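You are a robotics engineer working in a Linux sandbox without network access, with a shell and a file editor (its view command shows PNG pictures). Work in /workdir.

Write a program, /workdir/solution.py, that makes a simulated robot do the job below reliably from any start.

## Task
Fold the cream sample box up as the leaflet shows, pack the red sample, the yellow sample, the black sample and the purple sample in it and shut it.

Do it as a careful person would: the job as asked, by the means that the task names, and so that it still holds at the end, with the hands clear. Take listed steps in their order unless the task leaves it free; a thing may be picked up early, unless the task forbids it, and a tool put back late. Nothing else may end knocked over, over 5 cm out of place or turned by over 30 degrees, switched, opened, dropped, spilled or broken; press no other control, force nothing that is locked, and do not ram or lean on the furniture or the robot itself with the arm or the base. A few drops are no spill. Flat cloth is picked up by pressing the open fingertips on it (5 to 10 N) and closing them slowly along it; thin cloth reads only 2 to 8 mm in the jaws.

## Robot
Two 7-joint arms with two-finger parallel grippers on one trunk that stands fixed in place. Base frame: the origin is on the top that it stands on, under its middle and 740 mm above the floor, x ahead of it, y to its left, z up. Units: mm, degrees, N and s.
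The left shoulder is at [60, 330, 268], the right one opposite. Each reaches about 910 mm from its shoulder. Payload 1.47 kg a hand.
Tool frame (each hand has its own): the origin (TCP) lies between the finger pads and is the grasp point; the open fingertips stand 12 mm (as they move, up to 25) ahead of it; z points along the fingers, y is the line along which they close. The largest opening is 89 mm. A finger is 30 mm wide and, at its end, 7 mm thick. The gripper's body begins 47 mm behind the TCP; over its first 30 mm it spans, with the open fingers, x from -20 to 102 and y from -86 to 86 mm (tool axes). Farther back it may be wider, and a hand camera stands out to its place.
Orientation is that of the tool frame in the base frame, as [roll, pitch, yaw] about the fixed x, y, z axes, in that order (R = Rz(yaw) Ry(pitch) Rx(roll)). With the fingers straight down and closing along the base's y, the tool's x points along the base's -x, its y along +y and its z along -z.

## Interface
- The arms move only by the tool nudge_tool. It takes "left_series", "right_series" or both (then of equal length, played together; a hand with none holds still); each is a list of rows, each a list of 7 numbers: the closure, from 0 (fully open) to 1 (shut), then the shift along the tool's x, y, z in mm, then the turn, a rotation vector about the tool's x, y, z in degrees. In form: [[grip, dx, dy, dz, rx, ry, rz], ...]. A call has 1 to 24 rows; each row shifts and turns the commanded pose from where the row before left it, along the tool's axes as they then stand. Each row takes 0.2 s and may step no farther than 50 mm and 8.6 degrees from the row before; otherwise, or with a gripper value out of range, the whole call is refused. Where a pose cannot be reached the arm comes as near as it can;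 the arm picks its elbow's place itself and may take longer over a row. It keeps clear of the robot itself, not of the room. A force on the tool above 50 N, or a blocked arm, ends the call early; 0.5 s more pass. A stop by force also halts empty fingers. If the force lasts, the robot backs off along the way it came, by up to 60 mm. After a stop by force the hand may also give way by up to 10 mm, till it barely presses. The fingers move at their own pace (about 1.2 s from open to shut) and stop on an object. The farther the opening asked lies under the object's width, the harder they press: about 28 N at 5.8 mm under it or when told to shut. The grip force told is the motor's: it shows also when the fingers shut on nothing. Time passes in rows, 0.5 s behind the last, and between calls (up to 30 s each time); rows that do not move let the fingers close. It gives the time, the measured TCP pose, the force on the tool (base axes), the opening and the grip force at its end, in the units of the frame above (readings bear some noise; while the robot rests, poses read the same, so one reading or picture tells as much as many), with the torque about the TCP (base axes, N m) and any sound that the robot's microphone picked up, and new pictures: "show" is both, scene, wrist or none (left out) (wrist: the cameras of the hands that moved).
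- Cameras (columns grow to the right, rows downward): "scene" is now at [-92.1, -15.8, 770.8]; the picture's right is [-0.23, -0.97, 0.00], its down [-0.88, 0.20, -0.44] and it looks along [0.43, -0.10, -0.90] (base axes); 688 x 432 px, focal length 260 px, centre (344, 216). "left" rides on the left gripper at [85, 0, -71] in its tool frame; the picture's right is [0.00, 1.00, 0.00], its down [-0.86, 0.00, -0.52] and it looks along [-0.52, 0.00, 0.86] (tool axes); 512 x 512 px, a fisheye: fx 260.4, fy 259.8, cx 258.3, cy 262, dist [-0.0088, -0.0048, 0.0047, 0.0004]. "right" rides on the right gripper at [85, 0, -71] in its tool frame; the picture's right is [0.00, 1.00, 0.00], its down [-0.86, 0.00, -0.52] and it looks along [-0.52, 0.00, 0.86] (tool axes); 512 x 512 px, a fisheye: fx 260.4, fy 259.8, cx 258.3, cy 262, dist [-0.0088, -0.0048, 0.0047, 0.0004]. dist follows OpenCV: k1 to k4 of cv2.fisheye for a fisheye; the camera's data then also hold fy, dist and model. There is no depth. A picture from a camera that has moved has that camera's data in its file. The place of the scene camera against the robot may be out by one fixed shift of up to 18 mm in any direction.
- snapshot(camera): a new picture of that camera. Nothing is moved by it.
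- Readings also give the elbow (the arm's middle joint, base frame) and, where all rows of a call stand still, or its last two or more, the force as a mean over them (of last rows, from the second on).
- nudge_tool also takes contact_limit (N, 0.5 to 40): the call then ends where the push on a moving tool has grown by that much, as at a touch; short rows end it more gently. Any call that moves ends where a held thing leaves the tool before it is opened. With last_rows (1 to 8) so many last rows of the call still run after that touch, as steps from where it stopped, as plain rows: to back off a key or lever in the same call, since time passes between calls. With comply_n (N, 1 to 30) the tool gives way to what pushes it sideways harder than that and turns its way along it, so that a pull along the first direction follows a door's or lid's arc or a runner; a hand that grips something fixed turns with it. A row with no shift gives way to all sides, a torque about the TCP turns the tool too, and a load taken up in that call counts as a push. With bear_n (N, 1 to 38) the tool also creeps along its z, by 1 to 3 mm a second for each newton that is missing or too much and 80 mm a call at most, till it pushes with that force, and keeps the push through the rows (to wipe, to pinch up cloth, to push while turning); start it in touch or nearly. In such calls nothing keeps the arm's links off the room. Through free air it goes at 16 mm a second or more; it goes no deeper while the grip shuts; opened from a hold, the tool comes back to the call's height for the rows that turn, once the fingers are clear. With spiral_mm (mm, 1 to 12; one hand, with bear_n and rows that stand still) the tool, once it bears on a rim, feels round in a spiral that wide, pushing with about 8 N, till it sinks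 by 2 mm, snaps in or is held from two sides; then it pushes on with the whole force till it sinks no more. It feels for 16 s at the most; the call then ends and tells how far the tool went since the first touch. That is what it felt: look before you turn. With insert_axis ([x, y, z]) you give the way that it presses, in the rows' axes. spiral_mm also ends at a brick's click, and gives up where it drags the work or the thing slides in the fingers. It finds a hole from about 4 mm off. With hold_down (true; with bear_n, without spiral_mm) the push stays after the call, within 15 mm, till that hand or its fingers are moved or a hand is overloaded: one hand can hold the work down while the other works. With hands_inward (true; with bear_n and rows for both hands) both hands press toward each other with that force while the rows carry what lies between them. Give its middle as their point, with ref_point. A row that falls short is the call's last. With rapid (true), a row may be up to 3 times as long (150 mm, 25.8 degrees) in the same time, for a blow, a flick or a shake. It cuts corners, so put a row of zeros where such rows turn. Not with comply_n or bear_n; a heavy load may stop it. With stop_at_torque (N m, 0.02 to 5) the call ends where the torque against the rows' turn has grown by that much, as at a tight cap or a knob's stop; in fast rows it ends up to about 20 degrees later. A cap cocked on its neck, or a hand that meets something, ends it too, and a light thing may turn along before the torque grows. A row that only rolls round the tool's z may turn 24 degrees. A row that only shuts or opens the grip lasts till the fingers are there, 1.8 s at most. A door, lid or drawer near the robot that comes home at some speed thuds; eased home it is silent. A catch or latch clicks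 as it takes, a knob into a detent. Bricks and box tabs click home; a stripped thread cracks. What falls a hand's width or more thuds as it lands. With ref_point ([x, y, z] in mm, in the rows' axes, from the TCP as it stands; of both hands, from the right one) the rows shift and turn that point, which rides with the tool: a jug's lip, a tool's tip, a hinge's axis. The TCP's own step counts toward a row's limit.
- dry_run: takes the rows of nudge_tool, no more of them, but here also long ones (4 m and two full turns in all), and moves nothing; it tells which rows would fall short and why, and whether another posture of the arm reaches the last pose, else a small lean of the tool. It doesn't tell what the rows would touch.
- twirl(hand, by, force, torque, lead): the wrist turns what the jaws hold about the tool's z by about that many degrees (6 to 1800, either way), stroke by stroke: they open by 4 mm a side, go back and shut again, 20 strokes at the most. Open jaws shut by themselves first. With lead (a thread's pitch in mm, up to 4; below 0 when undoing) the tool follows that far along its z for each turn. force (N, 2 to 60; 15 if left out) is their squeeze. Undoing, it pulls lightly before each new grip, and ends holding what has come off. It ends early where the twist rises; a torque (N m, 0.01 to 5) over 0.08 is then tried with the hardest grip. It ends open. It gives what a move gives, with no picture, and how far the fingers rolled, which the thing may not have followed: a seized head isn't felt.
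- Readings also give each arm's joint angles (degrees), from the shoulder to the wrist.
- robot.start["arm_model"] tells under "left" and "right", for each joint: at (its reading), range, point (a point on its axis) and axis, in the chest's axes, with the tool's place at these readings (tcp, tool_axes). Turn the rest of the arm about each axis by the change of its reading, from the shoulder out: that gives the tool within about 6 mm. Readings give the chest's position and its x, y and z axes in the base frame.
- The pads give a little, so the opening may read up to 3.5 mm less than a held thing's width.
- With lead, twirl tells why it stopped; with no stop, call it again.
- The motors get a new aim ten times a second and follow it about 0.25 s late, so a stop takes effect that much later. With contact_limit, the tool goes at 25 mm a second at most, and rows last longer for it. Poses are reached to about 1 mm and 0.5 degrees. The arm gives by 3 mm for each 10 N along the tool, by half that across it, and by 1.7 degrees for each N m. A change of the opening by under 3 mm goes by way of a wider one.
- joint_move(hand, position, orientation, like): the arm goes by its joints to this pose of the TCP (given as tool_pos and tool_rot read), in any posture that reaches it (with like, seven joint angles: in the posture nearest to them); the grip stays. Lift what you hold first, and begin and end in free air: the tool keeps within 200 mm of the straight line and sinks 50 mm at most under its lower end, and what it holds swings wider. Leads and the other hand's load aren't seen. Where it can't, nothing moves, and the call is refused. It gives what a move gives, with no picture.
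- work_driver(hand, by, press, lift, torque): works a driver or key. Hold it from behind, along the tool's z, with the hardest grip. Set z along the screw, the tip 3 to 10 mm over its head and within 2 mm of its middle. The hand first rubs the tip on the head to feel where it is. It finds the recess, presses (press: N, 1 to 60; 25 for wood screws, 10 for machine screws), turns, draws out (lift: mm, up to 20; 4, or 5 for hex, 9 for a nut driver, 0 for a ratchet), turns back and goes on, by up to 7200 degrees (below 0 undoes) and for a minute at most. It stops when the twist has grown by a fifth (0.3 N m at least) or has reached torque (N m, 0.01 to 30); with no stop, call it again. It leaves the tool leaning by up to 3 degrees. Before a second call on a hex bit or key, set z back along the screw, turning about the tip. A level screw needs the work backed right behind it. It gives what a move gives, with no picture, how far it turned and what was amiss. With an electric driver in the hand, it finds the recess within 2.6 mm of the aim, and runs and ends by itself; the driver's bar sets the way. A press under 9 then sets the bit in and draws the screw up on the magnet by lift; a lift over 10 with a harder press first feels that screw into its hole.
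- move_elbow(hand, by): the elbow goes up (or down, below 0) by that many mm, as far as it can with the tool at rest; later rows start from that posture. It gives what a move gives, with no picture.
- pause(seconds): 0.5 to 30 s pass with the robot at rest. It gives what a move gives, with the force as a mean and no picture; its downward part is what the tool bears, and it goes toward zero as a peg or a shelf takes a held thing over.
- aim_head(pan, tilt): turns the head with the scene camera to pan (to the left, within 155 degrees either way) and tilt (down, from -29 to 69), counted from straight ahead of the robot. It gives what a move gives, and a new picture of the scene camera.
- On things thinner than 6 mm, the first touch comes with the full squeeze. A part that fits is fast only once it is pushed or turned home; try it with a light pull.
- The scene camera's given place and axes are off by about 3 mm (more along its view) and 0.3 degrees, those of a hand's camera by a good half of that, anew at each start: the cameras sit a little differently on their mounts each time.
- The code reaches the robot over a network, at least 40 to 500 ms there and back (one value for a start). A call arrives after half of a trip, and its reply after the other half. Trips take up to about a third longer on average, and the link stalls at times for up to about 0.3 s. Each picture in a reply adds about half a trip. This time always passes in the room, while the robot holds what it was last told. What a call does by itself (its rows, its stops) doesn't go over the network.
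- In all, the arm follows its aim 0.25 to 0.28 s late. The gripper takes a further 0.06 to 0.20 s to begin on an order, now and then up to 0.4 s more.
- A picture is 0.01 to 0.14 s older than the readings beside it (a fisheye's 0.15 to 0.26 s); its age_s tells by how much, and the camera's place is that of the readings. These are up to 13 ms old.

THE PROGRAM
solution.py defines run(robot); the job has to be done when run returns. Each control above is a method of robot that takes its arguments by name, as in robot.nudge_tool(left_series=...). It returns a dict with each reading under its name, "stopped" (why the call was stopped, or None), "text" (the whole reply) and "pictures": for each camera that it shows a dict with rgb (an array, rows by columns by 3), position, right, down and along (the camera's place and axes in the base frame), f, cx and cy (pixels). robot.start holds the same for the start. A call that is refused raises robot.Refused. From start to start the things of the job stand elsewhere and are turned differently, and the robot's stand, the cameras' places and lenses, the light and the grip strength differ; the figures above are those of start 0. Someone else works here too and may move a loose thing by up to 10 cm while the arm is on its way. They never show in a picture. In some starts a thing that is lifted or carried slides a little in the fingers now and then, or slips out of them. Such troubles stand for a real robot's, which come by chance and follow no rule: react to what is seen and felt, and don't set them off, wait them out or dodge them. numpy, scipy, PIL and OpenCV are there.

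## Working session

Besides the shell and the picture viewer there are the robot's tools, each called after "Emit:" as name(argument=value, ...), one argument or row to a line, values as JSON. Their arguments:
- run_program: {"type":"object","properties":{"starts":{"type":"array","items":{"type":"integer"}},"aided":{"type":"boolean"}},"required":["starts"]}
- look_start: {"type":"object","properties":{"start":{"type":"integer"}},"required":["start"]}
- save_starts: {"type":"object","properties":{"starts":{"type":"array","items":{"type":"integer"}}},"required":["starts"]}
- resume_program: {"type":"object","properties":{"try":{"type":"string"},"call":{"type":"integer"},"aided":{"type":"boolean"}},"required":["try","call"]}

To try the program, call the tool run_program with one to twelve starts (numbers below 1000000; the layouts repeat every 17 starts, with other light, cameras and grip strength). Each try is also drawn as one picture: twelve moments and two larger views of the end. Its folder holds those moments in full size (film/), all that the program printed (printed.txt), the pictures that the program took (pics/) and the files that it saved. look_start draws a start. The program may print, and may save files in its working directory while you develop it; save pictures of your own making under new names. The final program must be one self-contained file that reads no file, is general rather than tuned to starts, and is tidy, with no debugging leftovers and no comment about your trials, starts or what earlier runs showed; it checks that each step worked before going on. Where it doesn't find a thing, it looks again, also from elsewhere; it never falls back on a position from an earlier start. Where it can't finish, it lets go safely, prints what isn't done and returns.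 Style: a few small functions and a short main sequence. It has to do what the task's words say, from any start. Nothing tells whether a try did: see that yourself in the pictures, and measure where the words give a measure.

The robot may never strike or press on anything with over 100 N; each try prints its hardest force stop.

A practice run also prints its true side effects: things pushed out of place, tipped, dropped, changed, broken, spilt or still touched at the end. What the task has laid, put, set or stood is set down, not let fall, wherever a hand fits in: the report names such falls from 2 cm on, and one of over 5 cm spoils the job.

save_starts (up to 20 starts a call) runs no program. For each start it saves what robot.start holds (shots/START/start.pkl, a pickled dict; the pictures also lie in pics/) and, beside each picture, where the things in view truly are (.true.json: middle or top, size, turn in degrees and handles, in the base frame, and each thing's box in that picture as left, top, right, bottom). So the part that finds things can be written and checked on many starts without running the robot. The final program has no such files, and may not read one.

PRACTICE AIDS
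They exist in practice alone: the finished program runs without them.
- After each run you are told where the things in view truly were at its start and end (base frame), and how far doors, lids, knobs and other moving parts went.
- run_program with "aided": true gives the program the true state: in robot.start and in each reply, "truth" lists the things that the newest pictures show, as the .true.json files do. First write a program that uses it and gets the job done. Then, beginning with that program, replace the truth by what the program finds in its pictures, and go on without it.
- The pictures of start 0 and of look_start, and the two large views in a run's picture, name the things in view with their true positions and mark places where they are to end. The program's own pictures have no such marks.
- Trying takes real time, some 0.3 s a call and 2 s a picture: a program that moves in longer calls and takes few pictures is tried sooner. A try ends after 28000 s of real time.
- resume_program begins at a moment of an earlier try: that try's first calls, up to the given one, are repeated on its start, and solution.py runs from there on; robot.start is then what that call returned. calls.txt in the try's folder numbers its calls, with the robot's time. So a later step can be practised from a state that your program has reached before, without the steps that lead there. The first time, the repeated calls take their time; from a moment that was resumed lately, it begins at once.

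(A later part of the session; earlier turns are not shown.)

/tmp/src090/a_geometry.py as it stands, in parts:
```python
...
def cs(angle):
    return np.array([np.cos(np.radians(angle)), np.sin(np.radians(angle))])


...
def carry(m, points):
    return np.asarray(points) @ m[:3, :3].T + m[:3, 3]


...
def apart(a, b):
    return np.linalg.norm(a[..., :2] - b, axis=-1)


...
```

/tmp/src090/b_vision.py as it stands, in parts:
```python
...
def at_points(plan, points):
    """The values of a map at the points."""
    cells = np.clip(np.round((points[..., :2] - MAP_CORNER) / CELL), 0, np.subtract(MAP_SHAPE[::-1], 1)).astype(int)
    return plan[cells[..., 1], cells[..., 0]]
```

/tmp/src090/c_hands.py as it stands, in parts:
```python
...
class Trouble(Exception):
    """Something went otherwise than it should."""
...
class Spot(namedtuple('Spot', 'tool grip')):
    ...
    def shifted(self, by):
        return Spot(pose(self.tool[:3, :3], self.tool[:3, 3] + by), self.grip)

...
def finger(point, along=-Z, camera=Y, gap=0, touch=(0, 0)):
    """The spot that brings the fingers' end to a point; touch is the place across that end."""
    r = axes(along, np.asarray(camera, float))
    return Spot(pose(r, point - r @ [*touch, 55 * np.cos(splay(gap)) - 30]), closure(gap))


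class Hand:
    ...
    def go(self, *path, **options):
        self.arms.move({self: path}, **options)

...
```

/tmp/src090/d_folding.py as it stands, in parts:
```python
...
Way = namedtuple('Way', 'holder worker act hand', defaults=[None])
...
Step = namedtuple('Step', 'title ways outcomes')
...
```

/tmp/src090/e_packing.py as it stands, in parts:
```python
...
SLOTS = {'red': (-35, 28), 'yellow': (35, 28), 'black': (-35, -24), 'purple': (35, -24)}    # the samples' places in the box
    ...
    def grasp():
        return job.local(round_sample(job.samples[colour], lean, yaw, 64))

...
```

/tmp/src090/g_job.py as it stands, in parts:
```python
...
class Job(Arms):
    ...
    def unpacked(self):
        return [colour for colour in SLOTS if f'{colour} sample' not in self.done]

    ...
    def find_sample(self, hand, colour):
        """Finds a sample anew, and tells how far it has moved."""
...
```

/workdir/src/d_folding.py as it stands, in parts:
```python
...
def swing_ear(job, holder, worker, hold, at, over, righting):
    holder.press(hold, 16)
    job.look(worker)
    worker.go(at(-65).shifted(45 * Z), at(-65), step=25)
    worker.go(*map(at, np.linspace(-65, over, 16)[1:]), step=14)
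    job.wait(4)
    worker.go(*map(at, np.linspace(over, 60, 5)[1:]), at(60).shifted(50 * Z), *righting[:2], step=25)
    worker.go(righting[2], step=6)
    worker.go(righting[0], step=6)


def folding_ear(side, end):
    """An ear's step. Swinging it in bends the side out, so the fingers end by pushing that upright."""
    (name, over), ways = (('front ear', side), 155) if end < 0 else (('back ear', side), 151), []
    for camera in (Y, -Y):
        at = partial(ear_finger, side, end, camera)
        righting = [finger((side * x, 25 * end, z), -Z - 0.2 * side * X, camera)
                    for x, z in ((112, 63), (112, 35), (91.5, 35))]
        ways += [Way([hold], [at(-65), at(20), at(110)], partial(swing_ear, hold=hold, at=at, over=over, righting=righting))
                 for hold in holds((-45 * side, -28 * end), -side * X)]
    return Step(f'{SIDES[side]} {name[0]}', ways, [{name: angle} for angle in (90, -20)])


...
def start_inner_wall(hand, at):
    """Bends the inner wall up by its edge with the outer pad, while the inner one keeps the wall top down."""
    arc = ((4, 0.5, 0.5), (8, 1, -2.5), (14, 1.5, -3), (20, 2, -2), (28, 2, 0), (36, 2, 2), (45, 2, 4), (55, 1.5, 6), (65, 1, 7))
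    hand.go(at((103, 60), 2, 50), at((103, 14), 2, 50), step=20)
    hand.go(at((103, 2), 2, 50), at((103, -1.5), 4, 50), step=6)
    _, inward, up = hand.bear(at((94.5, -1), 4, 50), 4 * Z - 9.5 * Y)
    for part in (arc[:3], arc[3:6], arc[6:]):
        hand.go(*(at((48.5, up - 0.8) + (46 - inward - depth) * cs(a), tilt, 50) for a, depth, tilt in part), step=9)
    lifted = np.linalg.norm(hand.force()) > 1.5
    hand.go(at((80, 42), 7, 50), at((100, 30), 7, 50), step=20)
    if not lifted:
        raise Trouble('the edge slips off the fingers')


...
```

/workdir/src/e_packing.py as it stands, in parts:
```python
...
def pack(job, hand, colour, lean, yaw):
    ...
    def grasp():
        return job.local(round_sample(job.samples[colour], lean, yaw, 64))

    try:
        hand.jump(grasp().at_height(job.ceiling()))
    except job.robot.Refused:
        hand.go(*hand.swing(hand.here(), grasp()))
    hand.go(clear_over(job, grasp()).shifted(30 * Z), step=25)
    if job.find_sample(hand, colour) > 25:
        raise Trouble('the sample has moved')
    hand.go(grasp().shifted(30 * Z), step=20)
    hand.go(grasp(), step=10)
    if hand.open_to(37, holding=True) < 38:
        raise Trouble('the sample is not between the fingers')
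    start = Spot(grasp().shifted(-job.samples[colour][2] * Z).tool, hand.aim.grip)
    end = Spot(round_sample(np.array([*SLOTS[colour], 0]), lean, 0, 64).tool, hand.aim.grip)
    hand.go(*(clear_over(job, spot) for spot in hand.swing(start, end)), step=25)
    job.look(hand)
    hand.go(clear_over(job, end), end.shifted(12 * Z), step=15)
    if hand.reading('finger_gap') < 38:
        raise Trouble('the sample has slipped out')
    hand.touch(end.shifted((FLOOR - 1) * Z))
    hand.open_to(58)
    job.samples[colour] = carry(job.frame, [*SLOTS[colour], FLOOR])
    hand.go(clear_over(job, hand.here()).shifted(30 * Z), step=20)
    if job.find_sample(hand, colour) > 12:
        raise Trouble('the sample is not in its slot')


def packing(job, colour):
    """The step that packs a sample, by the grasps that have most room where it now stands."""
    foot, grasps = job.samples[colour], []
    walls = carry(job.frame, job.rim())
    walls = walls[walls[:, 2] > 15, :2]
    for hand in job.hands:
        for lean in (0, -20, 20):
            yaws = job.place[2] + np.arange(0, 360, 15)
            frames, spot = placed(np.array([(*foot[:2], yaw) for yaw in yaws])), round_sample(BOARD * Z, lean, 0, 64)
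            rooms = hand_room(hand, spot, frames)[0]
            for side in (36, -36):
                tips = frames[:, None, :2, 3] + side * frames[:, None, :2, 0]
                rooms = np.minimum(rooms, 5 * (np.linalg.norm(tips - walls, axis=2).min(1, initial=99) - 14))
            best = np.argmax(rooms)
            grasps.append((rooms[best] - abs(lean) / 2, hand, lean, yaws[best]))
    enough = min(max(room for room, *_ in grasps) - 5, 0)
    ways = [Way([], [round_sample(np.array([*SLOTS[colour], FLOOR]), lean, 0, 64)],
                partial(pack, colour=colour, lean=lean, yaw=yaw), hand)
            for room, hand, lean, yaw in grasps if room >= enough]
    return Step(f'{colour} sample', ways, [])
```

```bash
cd /workdir; cat src/f_planning.py src/g_job.py
```

```text
# ---------------------------------------------------------------- finding room to work

PITCH = np.array([15.0, 15.0, 10.0])    # of the places that are tried for the box: x, y, yaw


def hand_room(hand, spot, frames, ground=None):
    """How many mm a hand has to spare at a spot, for each of the box's frames, and its arm seen from above."""
    tools = frames @ spot.tool
    wrist, roll = hand.posture(tools)
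    reach, tip = np.linalg.norm(wrist, axis=1), tools[:, :3, 3] + 24 * tools[:, :3, 2]
    camera, other = (tools @ [80, 0, -70, 1])[:, :2], hand.shoulder * [1, -1]
    arm = hand.shoulder + wrist[:, None] * np.array([[0.55], [0.7], [0.85], [1]])
    rooms = [reach - 255, 650 - reach, 3 * (155 - abs(roll)),
             apart(tip, 0) - 115, apart(camera, 0) - 85, apart(arm, 0).min(1) - 110,
             3 * (apart(arm[:, 3], other) - 180), apart(camera, other) - 150, apart(arm[:, 3], other + HOME) - 160]
    if ground:
        rooms += [3 * (heading(wrist) * -hand.side + 25), at_points(ground.airy, arm[:, 2:]).min(1) - 85]
        pads = tip[:, None] + (1 - spot.grip) * np.array([[45], [-45]]) * tools[:, None, :3, 1]
        if tip[0, 2] < 35:
            rooms.append(at_points(ground.clear, pads).min(1) - 23)
        if tip[0, 2] < 8:
            rooms.append(at_points(ground.inside, tip) - 25)
    if hand.mishaps:
        failed = sum(apart(tools[..., 3], tool[:2, 3]) + 100 * apart(tools[..., 0], tool[:2, 0]) < 60 for tool in hand.mishaps)
        rooms.append(np.where(failed, 27 - 24 * failed, np.inf))
    return np.min(rooms, axis=0), arm


def options(job, step, frames):
    """Each way to do a step with each choice of hands, and the room that it has."""
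    for way in step.ways:
        for holder, worker in (job.hands, job.hands[::-1]):
            if way.hand in (None, worker):
                held = [hand_room(holder, spot, frames, job.ground) for spot in way.holder]
                worked = [hand_room(worker, spot, frames, job.ground) for spot in way.worker]
                between = [apart(a[:, None], b[:, :, None]).min((1, 2)) - 120 for _, a in held for _, b in worked]
                first = {hand: spots[0] for hand, spots in ((holder, way.holder), (worker, way.worker)) if spots}
                yield np.min([room for room, _ in held + worked] + between, axis=0), way, first


def box_room(job, frames):
    """How far the box keeps from other things, from the robot's feet and from falling off the table."""
    def laid(points):
        return frames[:, None, :2, 3] + np.einsum('nij,pj->npi', frames[:, :2, :2], points[:, :2])

    rim = job.rim()
    rooms = [at_points(job.ground.clear, laid(rim[rim[:, 2] < 35])).min(1) - 10,
             at_points(job.ground.inside, laid(np.array([[0, 0], [0, 70]]))).min(1) - 45]
    if rim[:, 2].max() > 15:
        standing = laid(rim[rim[:, 2] > 15][::2])
        rooms += [apart(standing, (x, y)).min(1) - radius for x, y, radius in FEET]
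    return np.min(rooms, axis=0)


def worth(job, stages, frames):
    """The room for the next step at each place, and a score that also counts the steps that could follow there."""
    steps = [step for stage in stages for step in stage][:len(stages[0]) + 3]
    rooms = np.array([np.max([room for room, *_ in options(job, step, frames)], axis=0) for step in steps])
    rooms[:len(stages[0])] = -np.sort(-rooms[:len(stages[0])], axis=0)
    return rooms[0], 4 * np.minimum(rooms[0], 20) + np.clip(np.minimum.accumulate(rooms)[1:], -10, 20).sum(0) / 2


def efforts(costs, start, turning):
    """The least cost of going from the start to each cell of the grid."""
    lengths = np.linalg.norm(np.indices((3, 3, 3 if turning else 1)).T - [1, 1, int(turning)], axis=3).T
    effort = np.full(costs.shape, np.inf)
    effort[start] = 0
    for _ in range(45):
        nearest = ndimage.grey_erosion(effort, structure=-lengths, mode='wrap')
        effort = np.minimum(effort, nearest + costs)
    return effort, lengths


def route(effort, lengths, cell):
    """The cells from the start to this one, as steps of the grid."""
    steps = []
    while effort[tuple(cell)] > 0:
        around = np.array(list(np.ndindex(lengths.shape))) - np.array(lengths.shape) // 2
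        around = around[lengths.ravel() > 0]
        totals = effort[tuple(((cell + around) % effort.shape).T)] + np.linalg.norm(around, axis=1)
        steps.append(around[np.argmin(totals)])
        cell = (cell + steps[-1]) % effort.shape
    return -np.cumsum(np.reshape(steps[::-1], (-1, 3)), axis=0)


def sliding_grips(job, hand):
    """The spots at which a hand can take the box along: on a standing side, or else pressing on the flat card."""
    cameras = [-Y] if job.folds.get('back wall') else [Y, -Y]
    sides = [finger((87 * s, 0, 22), camera=camera, gap=30)
             for s in (1, -1) for camera in cameras if job.folds.get(('side', s), 0) > 70]
    outward = unit([*job.place[:2] - hand.shoulder, 0]) @ job.frame[:3, :3]
    return sides or [spot for y in (0, 110) for spot in holds((0, y), outward, 0.25)]


def better_place(job, stages):
    """The best place for the steps ahead that one hand can slide the box to: its room, the hand, its grip, the way."""
    turning = any(job.folds.get(('side', s), 0) > 70 for s in SIDES)
    start = np.append(np.clip(np.round((job.place[:2] - [30, -330]) / PITCH[:2]), 1, [30, 43]).astype(int), 0)
    shape = (32, 45, 36 if turning else 1)
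    places = job.place + PITCH * (np.array(list(np.ndindex(shape))) - start)
    frames, here = placed(places), np.ravel_multi_index(start, shape)
    clear = box_room(job, frames)
    usable = np.flatnonzero(clear >= min(clear[here], 0) - 4)
    rooms, scores = np.full((2, len(places)), -np.inf)
    rooms[usable], scores[usable] = worth(job, stages, frames[usable])
    best = (-np.inf, -np.inf, None, None, [])
    for hand in job.hands:
        for grip in sliding_grips(job, hand):
            if hand_room(hand, grip, frames[[here]], job.ground)[0] < -20:
                continue
            costs, room = np.full(len(places), np.inf), hand_room(hand, grip, frames[usable], job.ground)[0]
            costs[usable] = np.where(room < -20, np.inf, np.maximum(8 - np.minimum(room, clear[usable]), 0) / 4)
            costs = costs.reshape(shape)
            costs[[0, -1]] = costs[:, [0, -1]] = np.inf
            effort, lengths = efforts(costs, tuple(start), turning)
            totals = scores + 2 * np.minimum(clear, 5) - 0.4 * effort.ravel()
            k = np.argmax(totals)
            if totals[k] > best[0]:
                way = route(effort, lengths, np.array(np.unravel_index(k, shape)))
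                best = totals[k], rooms[k], hand, grip, job.place + PITCH * way
    return best[1:]


def drag(hand, spots):
    """Takes a flat thing along by pressing on it; slowly, or the fingers dig in."""
    for k in range(0, len(spots), 2):
        with suppress(Trouble):
            hand.go(hand.here(), hand.here(), *spots[k:k + 2], step=2.2, bear_n=8, contact_limit=25)


def slide_box(job, hand, grip, path):
    """Takes the box along a path of places. Flat card lags behind the fingers, so it goes a short way at a time."""
    if not job.hover({hand: grip}):
        return
    flat = grip.grip == 1
    path = ndimage.uniform_filter1d(np.vstack([job.place, path, path[-1]]), 3, axis=0, mode='nearest')[1:10 if flat else None]
    spots = [job.local(grip.within(frame)) for frame in placed(path + 0.2 * flat * (path - job.place))]
    hand.go(grip.shifted(30 * Z))
    hand.go(grip, step=8)
    if flat:
        drag(hand, spots)
    elif hand.open_to(0, holding=True) > 0.5:
        hand.go(*(Spot(spot.shifted(1.5 * Z).tool, 1.0) for spot in spots), step=15)
    else:
        raise Trouble('the side is not between the fingers')
    job.place = path[np.argmin([np.linalg.norm(hand.here().row_to(spot)[1:]) for spot in spots])]
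    job.let_go()
    job.look(hand)


def shove(job, find, point, goal):
    """Draws a thing to a goal by pressing on the middle of its top, which find tells anew from above."""
    for _ in range(5):
        frames = placed(np.array([[*point[:2], 0], [*goal, 0]]))
        grips = [(hand, grip.shifted(-3 * Z)) for hand in job.hands
                 for grip in holds((0, 0), unit([*point[:2] - hand.shoulder, 0]), 0.25)]
        hand, grip = max(grips, key=lambda choice: hand_room(*choice, frames)[0].min())
        job.jump({hand: job.local(grip.shifted(point)).at_height(job.ceiling())})
        point = find(hand, point)
        if apart(point, goal) < 18:
            return
        start, end = job.local(grip.shifted(point)), job.local(grip.shifted([*goal, point[2]]))
        hand.go(start.shifted(30 * Z))
        hand.go(start, step=8)
        drag(hand, start.spread([end], 20))
        job.let_go()
        point = np.append(hand.tip()[:2], point[2])
    raise Trouble('what is drawn along does not follow the fingers')


def draw_board_aside(job):
    """Frees the working place of the sample board, and notes where the board and the box are to end."""
    goals = job.board[:2] + 230 * cs(np.arange(0, 360, 10)).T
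    rooms = [at_points(job.ground.airy, goals), at_points(job.ground.inside, goals) + 30,
             apart(carry(job.frame, job.rim()), goals[:, None]).min(1), *(apart(goals, foot[:2]) - foot[2] for foot in FEET)]
    job.homes = job.board[:2], job.board[:2] + 235 * unit(job.place[:2] - job.board[:2])
    shove(job, job.find_board, job.board, goals[np.argmax(np.min(rooms, axis=0))])
    job.survey()


def put_board_back(job, hand):
    shove(job, job.find_lid, job.find_lid(hand, job.place), job.homes[1])
    shove(job, job.find_board, job.board, job.homes[0])


def tidying():
    return Step('putting the board back', [Way([], [finger(48 * Z, camera=camera)], put_board_back) for camera in (X, Y, -X, -Y)], [])


# ---------------------------------------------------------------- the job

class Job(Arms):
    """What is known of the box, the samples and the table, and how it is found out."""

    def __init__(self, robot):
        super().__init__(robot)
        self.folds, self.samples, self.offsets, self.tints, self.hovered = {}, {}, {}, {}, {}
        self.done, self.board, self.homes, self.ground, self.rolled = set(), None, None, None, False
        self.to_do = ['finding the box and the samples', 'folding', 'packing', 'shutting']

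    def rim(self):
        """Points along the box's edges, as it is now folded."""
        frames = panel_frames(np.zeros(3), self.folds)
        return np.vstack([carry(frames[name], np.vstack([panel[3], RIMS[name][0][3::7]]))
                          for name, panel in PANELS.items() if name != 'base'])

    def unpacked(self):
        return [colour for colour in SLOTS if f'{colour} sample' not in self.done]

    def ceiling(self):
        return max(self.rim()[:, 2].max() + 85, 135)

    def view(self, name):
        cam = self.robot.snapshot(camera=name)['pictures'][name]
        return View(name, corrected(cam, self.offsets.get(name, np.zeros(6))), self.tints.get(name))

    def tour(self, middle):
        """Pictures of the table around a point from both hands, and of what lies beside the arms."""
        for hand in self.hands:
            towards = heading(middle - hand.shoulder)
            spots = [finger((*middle, self.ceiling() + up), camera=(*cs(towards + roll), 0), gap=87)
                     for roll, up in ((115 * hand.side, 75), (0, 15), (-115 * hand.side, 75))]
            spots.append(finger((430, 380 * hand.side, 310), (-0.2, 0.35 * hand.side, -1), (*cs(-30 * hand.side), 0), 87))
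            for spot in spots:
                hand.jump(self.local(spot))
                yield self.view(hand.name)
            hand.jump(hand.home())

    def survey(self):
        """Finds the box, the samples and the free table, and trims the cameras on the flat blank."""
        for hand in self.hands:
            hand.face_front()
        self.jump({})
        scene = self.view('scene')
        self.place = search_box([scene], self.place, self.folds, 300, range(0, 360, 6))
        views = [scene, *self.tour(np.clip(self.place[:2], [260, -90], [400, 90]))]
        self.place = search_box(views, self.place, self.folds, 300, range(0, 360, 6))
        fit = fit_box(views, self.place, self.folds, mounts=[] if self.offsets else list(MOUNT_DOUBT))
        if not is_box(views, fit):
            raise Lost('the box is not to be seen')
        self.place = fit.place
        if fit.offsets:
            self.offsets = fit.offsets
            self.tints = {name: np.median([v.table_tint for v in views if v.name == name], axis=0) for name in fit.offsets}
            views = [View(v.name, corrected(v.cam, fit.offsets[v.name]), self.tints[v.name]) for v in views]
        for colour in self.unpacked():
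            self.samples[colour] = sight_sample(views, colour)
            if self.samples[colour] is None:
                raise Lost(f'the {colour} sample is not to be seen')
        if self.board is None:
            self.board = np.median(list(self.samples.values()), axis=0)
        self.ground = Ground(views[1:], outlines(self.place, self.folds), self.board)

    def locate(self, views):
        """Finds the box anew in these pictures, and tells how far it has moved. A single one needs good grounds."""
        near = fit_box(views, self.place, self.folds, reaches=(3, 3, 2, 2))
        far = fit_box(views, search_box(views, self.place, self.folds, 120, range(-32, 33, 4)), self.folds)
        fit = far if far.support > near.support * (1.05 if len(views) > 1 else 1.6) else near
        if not is_box(views, fit):
            raise Lost('the box is not to be seen')
        moved, self.place = np.linalg.norm((fit.place - self.place) * [1, 1, 2]), fit.place
        return moved

    def look(self, *hands):
        return self.locate([self.view(hand.name) for hand in hands])

    def find_sample(self, hand, colour):
        """Finds a sample anew, and tells how far it has moved."""
        before = self.samples[colour]
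        foot = sight_sample([self.view(hand.name)], colour, before)
        if foot is None:
            raise Lost(f'the {colour} sample is not where it was')
        self.samples[colour] = foot
        return np.linalg.norm((foot - before)[:2])

    def find_board(self, hand, near):
        self.board = sight_board(self.view(hand.name), near)
        return self.board

    def find_lid(self, hand, near):
        """The middle of the shut box's top."""
        self.place = np.append(near[:2], self.place[2])
        self.look(hand)
        return np.append(self.place[:2], 48)

    def measure(self, hands, outcomes):
        """Looks which of these outcomes the creases show; of near equals, it is the first."""
        def fit(outcome):
            folds = self.folds | outcome
            place = search_box(views, self.place, folds, 24, range(-9, 10, 3))
            return sum(view.matches(place, folds, 3).max() for view in views) + 200 * (outcome is outcomes[0])

        views = [self.view(hand.name) for hand in hands]
        seen = max(outcomes, key=fit)
        self.folds |= seen
        self.locate(views)
        return seen

    def hover(self, spots):
        """Brings hands above their spots, and tells whether the box is still there."""
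        self.hovered = {hand: self.frame @ spot.tool for hand, spot in spots.items()}
        self.jump({hand: spot.at_height(self.ceiling()) for hand, spot in spots.items()})
        return self.look(*spots) < 20

    def let_go(self):
        """Sets down a sample that is held, frees the fingers and takes the hands up."""
        for hand in self.hands:
            gap = hand.reading('finger_gap')
            if hand.holding and gap > 30:
                hand.touch(hand.here().at_height(20))
            if hand.holding or 0.5 < gap < 20:
                hand.open_to(gap + 22)
        low = [hand for hand in self.hands if hand.tool()[2, 3] < self.ceiling() - 5]
        self.move({hand: [hand.here().at_height(self.ceiling())] for hand in low}, step=25)


def remaining(job):
    """The stages that are not yet done."""
    stages = [*folding_stages(), *([packing(job, colour)] for colour in job.unpacked()), [shutting()]]
    if job.homes:
        stages.append([tidying()])
    stages = [[step for step in stage if step.title not in job.done] for stage in stages]
    return [stage for stage in stages if stage]


def make_room(job, stages):
    """Slides the box till the hands have room for a step of the next stage; gives that step, its way and first spots."""
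    for slides_left in range(10, -1, -1):
        room, way, first, step = max(((*option, step) for step in stages[0] for option in options(job, step, job.frame[None])),
                                     key=lambda choice: choice[0][0])
        if room[0] >= 0 or not slides_left:
            break
        better, hand, grip, path = better_place(job, stages)
        if better < -30 and not job.homes and apart(job.board, (300, 0)) < 150:
            draw_board_aside(job)
        elif better > room[0] + 5 and len(path):
            slide_box(job, hand, grip, path)
        else:
            break
    if room[0] < -45:
        raise Trouble(f'the hands have no room for the {step.title}')
    return step, way, first


def attempt(job, stages):
    """One try at the next step."""
    step, way, first = make_room(job, stages)
    if not job.hover(first):
        return
    outcomes = step.outcomes[1:]
    try:
        way.act(job, *first)
        outcomes = step.outcomes
    finally:
        job.let_go()
        seen = outcomes and job.measure(first, outcomes)
    if seen and seen is not step.outcomes[0]:
        raise Trouble(f'the {step.title} has not stayed folded')
    job.done.add(step.title)


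def work(job):
    """Goes through the steps; one that goes wrong is tried again, after a new survey if something is lost."""
    tries, lost = Counter(), True
    while tries[len(job.to_do)] < 7:
        tries[len(job.to_do)] += 1
        try:
            if lost:
                job.survey()
            lost, stages = False, remaining(job)
            job.to_do = [step.title for stage in stages for step in stage]
            if not stages:
                return
            attempt(job, stages)
        except (Trouble, job.robot.Refused) as trouble:
            print('Setback:', trouble)
            lost |= isinstance(trouble, Lost)
            while job.hovered and not lost:
                hand, tool = job.hovered.popitem()
                hand.mishaps.append(tool)
            with suppress(Trouble):
                job.let_go()


def run(robot):
    job = Job(robot)
    work(job)
    with suppress(Trouble, robot.Refused):
        job.jump({})
    print(f'Not done: {", ".join(job.to_do)}.' if job.to_do else 'The box is folded, packed and shut.')
```

```bash
cd /workdir; cat src/c_hands.py; cat /tmp/g3.py; cat dev/br; cat dev/debug.py
```

```text
# ---------------------------------------------------------------- the hands

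WRIST = 250    # how far behind the TCP the wrist's middle lies
HOME = (400, 0)    # where a hand waits, from its shoulder


class Trouble(Exception):
    """Something went otherwise than it should."""


class Lost(Trouble):
    """A thing is not where it should be."""


class Spot(namedtuple('Spot', 'tool grip')):
    """A pose of the tool with a closure of the fingers."""

    def shifted(self, by):
        return Spot(pose(self.tool[:3, :3], self.tool[:3, 3] + by), self.grip)

    def at_height(self, z):
        return self.shifted((z - self.tool[2, 3]) * Z)

    def within(self, frame):
        return Spot(frame @ self.tool, self.grip)

    def row_to(self, other):
        spin = Rotation.from_matrix(self.tool[:3, :3].T @ other.tool[:3, :3]).as_rotvec(degrees=True)
        return np.array([other.grip, *(other.tool - self.tool)[:3, 3] @ self.tool[:3, :3], *spin])

    def spread(self, path, step):
        """The path from here, as spots that are one row apart."""
        spots = []
        for a, b in zip([self, *path], path):
            row = a.row_to(b)
            count = int(max(np.linalg.norm(row[1:4]) / step, np.linalg.norm(row[4:]) / 8) - 1e-3) + 1
            spots += [Spot(a.tool @ pose(turn(row[4:], share), share * row[1:4]), np.interp(share, [0, 1], [a.grip, b.grip]))
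                      for share in np.arange(1, count + 1) / count]
        return spots


def splay(gap):
    return np.arcsin((gap / 2 - 8) / 55)


def closure(gap):
    return float(np.clip((40.15 - np.degrees(splay(gap))) / 48.7, 0, 1)) if gap > 0 else 1.0


def finger(point, along=-Z, camera=Y, gap=0, touch=(0, 0)):
    """The spot that brings the fingers' end to a point; touch is the place across that end."""
    r = axes(along, np.asarray(camera, float))
    return Spot(pose(r, point - r @ [*touch, 55 * np.cos(splay(gap)) - 30]), closure(gap))


class Hand:
    def __init__(self, arms, name, side):
        self.arms, self.name, self.side = arms, name, side
        self.shoulder = np.add(arms.reply['arm_model'][name]['point'][0], arms.reply['chest position'])[:2]
        self.aim, self.holding, self.anchor, self.mishaps = Spot(self.tool(), 0.0), False, None, []

    def reading(self, what):
        return np.array(self.arms.reply[f'{self.name}_{what}'])

    def tool(self):
        rotation = Rotation.from_euler('xyz', self.reading('tool_rot'), degrees=True).as_matrix()
        return pose(rotation, self.reading('tool_pos'))

    def tip(self):
        return carry(self.tool(), 24 * Z)

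    def here(self):
        return self.arms.local(Spot(self.tool(), self.aim.grip))

    def force(self):
        return self.reading('force') @ self.arms.frame[:3, :3]

    def posture(self, tools):
        """For poses of the tool: the wrist as seen from the shoulder, and the camera's roll from that line."""
        wrist = tools[..., :2, 3] - WRIST * tools[..., :2, 2] - self.shoulder
        return wrist, wrap(heading(tools[..., :2, 0]) - heading(wrist))

    def rows(self, spots):
        rows = [a.row_to(b).tolist() for a, b in zip([self.aim, *spots], spots)]
        self.aim, self.anchor = spots[-1], None
        return {self.name + '_series': rows}

    def go(self, *path, **options):
        self.arms.move({self: path}, **options)

    def touch(self, spot):
        """Goes slowly toward a spot, till it is there or meets something."""
        with suppress(Trouble):
            self.go(spot, step=2, contact_limit=4)

    def insist(self, spot):
        """Goes on beyond a spot by as much as the arm has given way there."""
        self.go(spot.shifted((spot.tool - self.here().tool)[:3, 3]), step=3)

    def bear(self, spot, force):
        """Shifts the aim from a spot till the fingers meet this force, and gives that shift."""
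        outward = unit([*self.tip()[:2] - self.shoulder, 0]) @ self.arms.frame[:3, :3]
        shift, missing, sink, gain = np.zeros(3), force, 0.12, 1
        for tries in range(9):
            give = np.diag([0.33, 0.33, sink]) + 0.14 * np.outer(Z, outward) + 0.4 * sink * np.outer(outward, Z)    # mm per N
            step = gain * give @ missing
            shift -= step / max(1, step[2] / 3.2)
            self.go(spot.shifted(shift), step=2)
            before, missing, past = missing, force - self.force(), (spot.tool - self.here().tool)[:3, 3]
            if past @ unit(force) > 12:
                raise Trouble('the fingers meet nothing')
            if np.linalg.norm(missing) < 3 + tries / 3 and missing @ force < 0.12 * force @ force:
                break
            if missing @ before < -0.3 * before @ before:
                gain /= 2
            sink = np.clip(-(past + shift)[2] / max(self.force()[2], 8), 0.1, 0.4)
        return shift

    def press(self, spot, force):
        """Holds the box down at a spot, with a slight push toward the other hand."""
        self.go(spot.shifted(6 * Z), step=30)
        self.bear(spot, force * (Z - 0.2 * unit(spot.tool[:3, 2] * [1, 1, 0])))
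        self.anchor = self.tip()

    def open_to(self, gap, holding=False):
        self.holding = False
        self.go(self.arms.local(Spot(self.aim.tool, closure(gap))))
        self.holding = holding
        return self.reading('finger_gap')

    def swing(self, start, end):
        """Spots between two that lean alike, in an arc round the shoulder and with the wrist within its range."""
        tools = self.arms.frame @ [start.tool, end.tool]
        wrists, rolls = self.posture(tools)
        sweep, reaches = wrap(np.diff(heading(wrists))[0]), np.linalg.norm(wrists, axis=1)
        for share in np.linspace(0, 1, 25):
            r = turn(Z, share * (sweep + rolls[1] - rolls[0])) @ tools[0, :3, :3]
            wrist = np.interp(share, [0, 1], reaches) * cs(heading(wrists[0]) + share * sweep)
            yield self.arms.local(Spot(pose(r, [*self.shoulder + wrist + WRIST * r[:2, 2], start.tool[2, 3]]), start.grip))

    def jump(self, spot, like=None):
        """Goes by the joints, into the posture with the wrist untwisted and the elbow up and clear of the walls."""
        goal = spot.within(self.arms.frame)
        wrist, roll = self.posture(goal.tool)
        inward = -self.side * heading(wrist)
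        swivel = np.clip(inward + 20, 0, 55) * np.interp(np.linalg.norm(wrist), [400, 520], [1, 0])
        like = [inward - swivel, -10, swivel, 140, 0, 55, self.side * roll] if like is None else like
        if np.linalg.norm(self.aim.row_to(goal)[1:]) > 1:
            self.arms.call('joint_move', hand=self.name, position=goal.tool[:3, 3].tolist(), like=np.array(like).tolist(),
                           orientation=Rotation.from_matrix(goal.tool[:3, :3]).as_euler('xyz', degrees=True).tolist())
            self.aim = Spot(goal.tool, self.aim.grip)
        if goal.grip != self.aim.grip:
            self.arms.call('nudge_tool', **self.rows([goal]))

    def home(self):
        return self.arms.local(Spot(finger((*self.shoulder + HOME, 300), camera=X).tool, self.aim.grip))

    def face_front(self):
        """Turns an arm that points far out to the side round its base, so that no part of it rises meanwhile."""
        by = self.side * heading(self.posture(self.tool())[0]) - 15
        if by > 20:
            about = placed([*self.shoulder, -self.side * by]) @ placed([*-self.shoulder, 0])
            self.jump(self.arms.local(self.aim.within(about)), self.reading('joint angles') + by * np.eye(7)[0])


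class Arms:
    """Both hands. Spots are given in the frame of the box's place."""

    def __init__(self, robot):
        self.robot, self.reply, self.place, self.clicked = robot, robot.start, np.array([250.0, 0, 0]), False
        self.hands = (Hand(self, 'left', 1), Hand(self, 'right', -1))

    @property
    def frame(self):
        return placed(self.place)

    def local(self, spot):
        return spot.within(np.linalg.inv(self.frame))

    def call(self, control, **arguments):
        """Uses a control. The box's place follows a hand that holds it down, since the arms give."""
        self.reply = getattr(self.robot, control)(**arguments)
        self.clicked |= bool(re.search('heard.*click', self.reply['text']))
        for hand in self.hands:
            if hand.anchor is not None:
                self.place, hand.anchor = self.place + (hand.tip() - hand.anchor) * [1, 1, 0], hand.tip()
            short = f'{hand.name} hand out of reach' in self.reply['text']
            if self.reply['stopped'] or short or ('bear_n' in arguments and hand.name + '_series' in arguments):
                hand.aim = Spot(hand.tool(), hand.aim.grip)
        if self.reply['stopped']:
            raise Trouble(self.reply['stopped'])

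    def move(self, paths, step=40, **options):
        """Takes hands along their paths. Card that slides from between open fingers stops the robot, but not the move."""
        ahead = {hand: [spot.within(self.frame) for spot in path] for hand, path in paths.items()}
        still = {hand: [self.local(hand.aim)] for hand in self.hands if hand not in paths}
        for _ in range(9):
            if not any(ahead.values()):
                return
            ahead = {hand: hand.aim.spread(path, step) for hand, path in ahead.items()}
            count, series = min(24, max(map(len, ahead.values()))), {}
            for hand, spots in ahead.items():
                series |= hand.rows((spots + (spots[-1:] or [hand.aim]) * count)[:count])
            try:
                self.call('nudge_tool', **series, **options)
            except Trouble as stop:
                slid = re.search(r'row (\d+).*left the tool', str(stop))
                if not slid or any(hand.holding for hand in paths):
                    raise
                count = int(slid[1]) - 1
                self.move(still, step=2)
            ahead = {hand: spots[count:] for hand, spots in ahead.items()}
        raise Trouble('the arm cannot follow its path')

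    def wait(self, seconds):
        self.call('pause', seconds=seconds)

    def jump(self, spots):
        """Brings each hand to its spot; a hand with none goes out of the way. Hands that bar each other first part."""
        def in_turn(spots):
            goals = {hand: spots.get(hand) or hand.home() for hand in self.hands}
            for hand in sorted(goals, key=lambda h: h.side * (h.tool() - goals[h].within(self.frame).tool)[1, 3]):
                hand.jump(goals[hand])

        try:
            in_turn(spots)
        except self.robot.Refused:
            self.move({hand: [hand.here().shifted(40 * hand.side * self.frame[1, :3])] for hand in self.hands})
            in_turn({})
            in_turn(spots)
exec(open('/tmp/g2.py').read().split("if __name__")[0])
exec(open('/tmp/p1.py').read().split("if __name__")[0].split('\n',4)[4])
for run in sys.argv[1:]:
    job,VV=load(run);t=time.time()
    print(run,''.join(x.replace('\n   ',' ')+' ' for x in plan(job)),round(time.time()-t))
#!/bin/sh
# br RUN... : briefs, one line each
for r in "$@"; do echo "== $r"; sed -e 's/Setback: /!/' -e 's/stopped in row/row/' -e 's/the force on the tool passed its limit at/F/' -e 's/ (the readings.*//' -e 's/ [LR][fb]e=-20[^ ]*//g' -e 's/  */ /g' -e 's/\[ /[/g' -e 's/fw=\([0-9]*\)\/\([-0-9]*\) wt=\([0-9]*\)\/\([-0-9]*\) iw=\([0-9]*\)\/\([-0-9]*\)/FW \1,\3,\5|\2,\4,\6/' /workdir/runs/$r/brief.txt | cut -c1-80 | uniq -c | sed 's/^ *1 //;s/^ *//' | tr '\n' ';'; echo; done

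# ---- DEV ONLY
import pickle, time, json, base64
np.set_printoptions(suppress=True, linewidth=170, precision=1)
SHORT = {'left side':('side',-1),'right side':('side',1),'left front ear':('front ear',-1),'right front ear':('front ear',1),
 'left back ear':('back ear',-1),'right back ear':('back ear',1),'left lid wing':('wing',-1),'right lid wing':('wing',1),'lid flap':'flap',
 'lid':'lid','back wall':'back wall','front wall':'front wall','wall top':'wall top','inner wall':'inner wall'}
def abbr(n): return ''.join(w[0] for w in n.split()) if isinstance(n,str) else ('L' if n[1]<0 else 'R')+abbr(n[0])
def true_state(tr):
    t={x['name']:x for x in tr or []};folds={};a=[];w=[]
    for k,n in SHORT.items():
        for name,x in t.items():
            if name.startswith('cream sample box') and (name[17:]==k or (k in('wall top','inner wall') and name.endswith(k))): folds[n]=x['now']
    if 'cream sample box' not in t: return None,folds
    b=t['cream sample box'];yaw=b['yaw'];a=[(0,0)];w=[b['centre'][:2]]
    for k,v in {'left side':(-86.5,0),'right side':(86.5,0),'front wall':(0,-66.5),'back wall':(0,66.5)}.items():
        if 'cream sample box '+k in t: a.append(v);w.append(t['cream sample box '+k]['pivot'][:2])
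    a=np.array(a,float);w=np.array(w,float)
    if len(a)>3:
        A=a-a.mean(0);W=w-w.mean(0);y2=np.degrees(np.arctan2((A[:,0]*W[:,1]-A[:,1]*W[:,0]).sum(),(A*W).sum()));yaw+=np.clip(wrap(y2-yaw),-0.5,0.5)
    return np.array([*(w.mean(0)-turn(Z,yaw)[:2,:2]@a.mean(0)),yaw]),folds
def fstr(f): return ' '.join(f'{abbr(k)}={v:.0f}' for k,v in sorted(f.items(),key=lambda kv:abbr(kv[0])) if abs(v)>1.5)
LOG=open('log.txt','w')
def log(*a): print(*a,file=LOG,flush=True)
class Logged:
    def __init__(s,robot,n=0):
        s._r=robot;s.start=robot.start;s.Refused=robot.Refused;s.n=n;s.truth=None;s.t0=time.time();s.time=0;s.job=None
    def __getattr__(s,name):
        def call(**kw):
            short={k[0] if k.endswith('series') else k:(len(v) if k.endswith('series') else np.round(v).tolist() if isinstance(v,list) else v) for k,v in kw.items()}
            try: r=getattr(s._r,name)(**kw)
            except s.Refused as e:
                log(f'#{s.n} {name} {short} REFUSED {e}');raise
            s.n+=1;s.time=r.get('time',s.time)
            if r.get('truth'): s.truth=r['truth']
            log(f'#{s.n} {name} {short} t={s.time} {r.get("stopped") or ""}')
            if name not in('snapshot','dry_run'):
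                B=np.linalg.inv(s.job.frame) if s.job else np.eye(4)
                for h in('left','right'):
                    if h+'_tool_pos' in r and (h+'_series' in kw or kw.get('hand')==h or np.linalg.norm(r[h+'_force'])>2.5):
                        R=Rotation.from_euler('xyz',r[h+'_tool_rot'],degrees=True).as_matrix()
                        A=s.job.hands[h=='right'].aim.tool if s.job else np.eye(4);tip=r[h+'_tool_pos']+24.4*R[:,2]
                        log(f"    {h[0]} tip{carry(B,tip)} e{B[:3,:3]@(tip-carry(A,24.4*Z))} F{B[:3,:3]@r[h+'_force']} g{r[h+'_finger_gap']}/{r[h+'_finger_force']} q{np.round(r[h+'_joint angles']).astype(int)}")
                for l in r['text'].split('\n'):
                    if any(k in l for k in('heard','out of reach','leant')): log('    | '+l[:300])
                if r.get('truth'):
                    p,f=true_state(r['truth']);log('      T',p,fstr(f))
            return r
        return call

class Enough(Exception): pass
STATE=None;STOP=lambda job:False;KEEP=True;BRIEF=[];RB=None
def note(*a):
    t=' '.join(str(x) for x in a);log('=====',t);BRIEF.append(t)
def _hook():
    global attempt,make_room,slide_box,run,print
    init,locate,survey,find,view,att,mr,sb,run0=Job.__init__,Job.locate,Job.survey,Job.find_sample,Job.view,attempt,make_room,slide_box,run
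    keys=('place','folds','samples','done','offsets','tints','to_do','board','rolled','homes')
    def init2(s,robot):
        if STATE: robot.start.setdefault('arm_model',STATE['arm_model'])
        init(s,robot);robot.job=s;s.skip=bool(STATE);s.views=[]
        if STATE:
            for k in keys:setattr(s,k,STATE[k])
            s.ground=Ground.__new__(Ground);s.ground.inside,s.ground.clear,s.ground.airy=(g.astype(float) for g in STATE['ground'])
            for h,(t,g) in zip(s.hands,STATE['aims']):h.aim=Spot(t,g)
    def err(s):
        p,f=true_state(s.robot.truth)
        if p is None:return None
        e=carry(np.linalg.inv(placed(p)),[*s.place[:2],0]);e[2]=wrap(s.place[2]-p[2]);return e
    def view2(s,name):
        v=view(s,name);s.views.append(dict(name=name,pic=v.cam,tint=v.table_tint,truth=s.robot.truth,place=s.place.copy(),folds=dict(s.folds),n=s.robot.n))
        if KEEP:
            d=dict(s.views[-1]);d['pic']={k:x for k,x in v.cam.items() if k!='rgb'};d['png']=cv2.imencode('.png',v.cam['rgb'])[1]
            with open('views.pkl','ab') as f:pickle.dump(d,f)
        s.views=s.views[-3:];return v
    def locate2(s,views):
        m=locate(s,views);e=err(s);log('   LOOK',[v.name[0] for v in views],'moved',round(m,1),'err',e,'|',fstr(s.folds))
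        if e is not None and np.linalg.norm(e)>4:note('ERR',e)
        return m
    def survey2(s):
        if s.skip:s.skip=False;return
        survey(s);note('survey',s.place.round(),'err',err(s));log(s.samples,s.offsets)
    def find2(s,hand,colour):
        m=find(s,hand,colour);t=[x for x in s.robot.truth or[] if x['name']==colour+' sample']
        log('   SAMPLE',colour,round(m,1),s.samples[colour],t and (t[0]['centre'],t[0]['tilt']));return m
    def att2(job,stages):
        pickle.dump({**{k:getattr(job,k) for k in keys},'n':job.robot.n,'arm_model':job.robot.start['arm_model'],'aims':[tuple(h.aim) for h in job.hands],
            'ground':[np.clip(np.round(g),-120,120).astype(np.int8) for g in(job.ground.inside,job.ground.clear,job.ground.airy)]},open(f'state{job.robot.n}.pkl','wb'))
        if STOP(job):raise Enough
        job.cur=None;n=job.robot.n
        try:att(job,stages)
        finally:
            f=true_state(job.robot.truth)[1];c=job.cur
            if c:note(f'#{n} {c[0]}',*(f'{abbr(k)}={job.folds.get(k,0):.0f}/{f.get(k,-1):.0f}' for k in(c[1].outcomes or[[]])[0]))
    def mr2(job,stages):
        step,way,first=mr(job,stages);room=max(r[0] for r,_,_ in options(job,step,job.frame[None]))
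        job.cur=(f"{list(first)[-1].name[0]}{room:.0f} {'' if step.outcomes else step.title}",step);log('===== BEGIN',step.title,job.cur[0],job.place);return step,way,first
    def sb2(job,hand,grip,path):
        log('===== SLIDE',hand.name,grip.tool[:3,3],grip.tool[:3,0],path[-1]);sb(job,hand,grip,path);note('slide',hand.name[0],path[-1].round().astype(int),(job.place-path[-1]).round().astype(int))
    pr=print
    def print2(*a,**k):
        if k:return pr(*a,**k)
        note(*(str(x)[:110] for x in a))
    def run2(robot):
        global STATE
        if not robot.start['time']:STATE=None
        elif STATE and 'states' in STATE:STATE=min(STATE['states'],key=lambda s:np.abs(s['aims'][0][0][:3,3]-robot.start['left_tool_pos']).sum()+np.abs(s['aims'][1][0][:3,3]-robot.start['right_tool_pos']).sum())
        robot=Logged(robot,STATE['n'] if STATE else 0)
        try:run0(robot)
        except Enough:pass
        except Exception:
            import traceback;note(traceback.format_exc()[-600:])
        note(f't={robot.time} real={time.time()-robot.t0:.0f}',fstr(true_state(robot.truth)[1]));open('brief.txt','w').write('\n'.join(BRIEF)+'\n');pr(BRIEF[-1])
    Job.__init__,Job.locate,Job.survey,Job.find_sample,Job.view,attempt,make_room,slide_box,run,print=init2,locate2,survey2,find2,view2,att2,mr2,sb2,run2,print2
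_hook()
_call=Logged.__getattr__
def _capped(s,name):
    if s.time>1700 or s.n>1300:raise Enough
    return _call(s,name)
Logged.__getattr__=_capped
```

```bash
cd /workdir; cat > /tmp/e1.py <<'EOF'
import sys;sys.path.insert(0,'dev');from ed import *
sub(D,"""    for part in (arc[:3], arc[3:6], arc[6:]):
        hand.go(*(at((48.5, up - 0.8) + (46 - inward - depth) * cs(a), tilt, 50) for a, depth, tilt in part), step=9)
""","""    for part, step in ((arc[:3], 1.2), (arc[3:6], 3), (arc[6:], 9)):
        hand.go(*(at((48.5, up - 0.8) + (46 - inward - depth) * cs(a), tilt, 50) for a, depth, tilt in part), step=step)
""",
"""    worker.go(righting[2], step=6)
    worker.go(righting[0], step=6)
""","""    for spot in righting[2:]:
        worker.go(spot, step=6)
""",
"""for x, z in ((112, 63), (112, 35), (91.5, 35))]""","""for x, z in ((112, 63), (112, 35), (91.5, 35), (112, 63 if end < 0 else 37))]""")
sub(F,"rooms.append(at_points(ground.inside, tip) - 25)","rooms.append(np.minimum(at_points(ground.inside, tip) - 25, at_points(ground.inside, pads).min(1) - 12))",
"""    return Step('putting the board back', [Way([], [finger(48 * Z, camera=camera)], put_board_back) for camera in (X, Y, -X, -Y)], [])""",
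"""    ways = [Way([], [finger(48 * Z, camera=camera)], put_board_back) for camera in (X, Y, -X, -Y)]
    return Step('putting the board back', ways, [])""")
sub(E,"""    if job.find_sample(hand, colour) > 25:
        raise Trouble('the sample has moved')
    hand.go(grasp().shifted(30 * Z), step=20)
""","""    for _ in range(2):
        if job.find_sample(hand, colour) > 25:
            job.hovered.clear()
            raise Trouble('the sample has moved')
        hand.go(grasp().shifted(30 * Z), step=20)
""",
"""    if job.find_sample(hand, colour) > 12:
        raise Trouble('the sample is not in its slot')
""","""    job.find_sample(hand, colour)
    off = {name: apart(job.samples[colour], carry(job.frame, [*SLOTS[name], 0])[:2]) for name in job.unpacked()}
    if off.pop(colour) > 22 or min(off.values(), default=99) < 40:
        raise Trouble('the sample is not in its slot')
""",
"""    walls = walls[walls[:, 2] > 15, :2]
""","""    walls = walls[walls[:, 2] > 15, :2]
    others = np.array([job.samples[name][:2] for name in SLOTS if name != colour])
""",
"""            for side in (36, -36):
                tips = frames[:, None, :2, 3] + side * frames[:, None, :2, 0]
                rooms = np.minimum(rooms, 5 * (np.linalg.norm(tips - walls, axis=2).min(1, initial=99) - 14))
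""","""            for corner in ((36, 11), (36, -11), (-36, 11), (-36, -11)):
                tips = frames[:, None, :2, 3] + frames[:, None, :2, :2] @ corner
                for things, margin in ((walls, 10), (others, 27)):
                    rooms = np.minimum(rooms, 5 * (np.linalg.norm(tips - things, axis=2).min(1, initial=99) - margin))
""")
EOF
python3 /tmp/e1.py; cat src/a_geometry.py | head -80; (for r in 091_start23 091_start9 091_start29 ; do timeout 100 python3 /tmp/g3.py $r & done; wait); ls runs | grep 091
```

```text
"""Folds the cream sample box, packs the four samples in it and shuts it.

Lengths are mm and angles degrees. The box frame lies under the middle of the base panel,
with x to the right, y toward the lid and z up.
"""
import re
from collections import Counter, namedtuple
from contextlib import suppress
from functools import partial

import cv2
import numpy as np
from scipy import ndimage
from scipy.spatial.transform import Rotation

X, Y, Z = np.eye(3)


# ---------------------------------------------------------------- geometry

def unit(v):
    return np.asarray(v, float) / np.linalg.norm(v)


def cs(angle):
    return np.array([np.cos(np.radians(angle)), np.sin(np.radians(angle))])


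def wrap(angle):
    return (angle + 180) % 360 - 180


def pose(rotation, position):
    m = np.eye(4)
    m[:3, :3], m[:3, 3] = rotation, position
    return m


def turn(axis, angle):
    return cv2.Rodrigues(np.radians(angle) * np.asarray(axis, float))[0]


def placed(place):
    """The frame of a place (x, y, yaw) on the table, or of each of many."""
    x, y, yaw = np.moveaxis(place, -1, 0)
    (c, s), o = cs(yaw), 0 * x
    return np.moveaxis([[c, -s, o, x], [s, c, o, y], [o, o, o + 1, o], [o, o, o, o + 1]], (0, 1), (-2, -1))


def carry(m, points):
    return np.asarray(points) @ m[:3, :3].T + m[:3, 3]


def heading(v):
    return np.degrees(np.arctan2(v[..., 1], v[..., 0]))


def apart(a, b):
    return np.linalg.norm(a[..., :2] - b, axis=-1)


def axes(along, across):
    z = unit(along)
    x = unit(across - z * np.dot(across, z))
    return np.column_stack([x, np.cross(z, x), z])


def project(cam, points):
    x, y, z = ((points - cam['position']) @ np.array([cam['right'], cam['down'], cam['along']]).T).T
    if cam.get('model') == 'fisheye':
        r = np.hypot(x, y) + 1e-9
        a = np.minimum(np.arctan2(r, z), 1.5)
        scale = a * np.polyval([*cam['dist'][::-1], 1], a * a) / r
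    else:
        scale = 1 / np.maximum(z, 1e-3)
    return np.column_stack([cam['cx'] + cam['f'] * x * scale, cam['cy'] + cam.get('fy', cam['f']) * y * scale])


def corrected(cam, offset):
    """A camera's data after a shift and a turn along its own axes."""
091_start23  MOVE l 3 -> [248.   9. 120.]: ls:r23   MOVE l 4 -> [308.   9. 100.]: rs:l21  lfe:r51  rfe:l36  fw:r33   MOVE l 6 -> [398.  99. 160.]: lbe:r29  rbe:l14  lf:r9  rlw:l7   MOVE l 7 -> [293.  99. 230.]: llw:l20  bw:r20  rs:r40 red sample ys:r110 yellow sample  MOVE r 5 -> [338.  84. 180.]: bs:l52 black sample ps:l67 purple sample l:r23   9
091_start29  MOVE l 3 -> [272. -27.  62.]: rs:l22   MOVE l 3 -> [287. -27.  92.]: ls:r20  lfe:r66  rfe:l32   MOVE l 10 -> [347. -87.  -8.]: fw:r21  rbe:l40   MOVE l 2 -> [ 317. -102.   -8.]: lbe:l27  llw:l11  lf:l9   MOVE l 3 -> [ 302. -102.   22.]: rlw:l23   MOVE l 8 -> [287. -42. -58.]: bw:l29  rs:l71 red sample ys:l57 yellow sample bs:r24 black sample ps:l99 purple sample  MOVE l 6 -> [317. -27.   2.]: l:l22   13
091_start21
091_start23
091_start26
091_start27
091_start29
091_start31
091_start32
091_start35
091_start36
091_start39
091_start43
091_start9
Traceback (most recent call last):
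  File "/tmp/g3.py", line 5, in <module>
    print(run,''.join(x.replace('\n   ',' ')+' ' for x in plan(job)),round(time.time()-t))
                                                          ~~~~^^^^^
  File "<string>", line 7, in plan
  File "<string>", line 1445, in mr2
  File "<string>", line 1293, in make_room
  File "<string>", line 59, in apart
TypeError: 'NoneType' object is not subscriptable
```

```bash
cd /workdir; cp -r src /tmp/src093; cat src/*.py > solution.py; python3 -m py_compile solution.py; wc solution.py; awk 'length>132' solution.py | wc -l; python3 -m pyflakes solution.py 2>&1 | head
```

```text
 1349  8208 65536 solution.py
0
python3.13: No module named pyflakes
```

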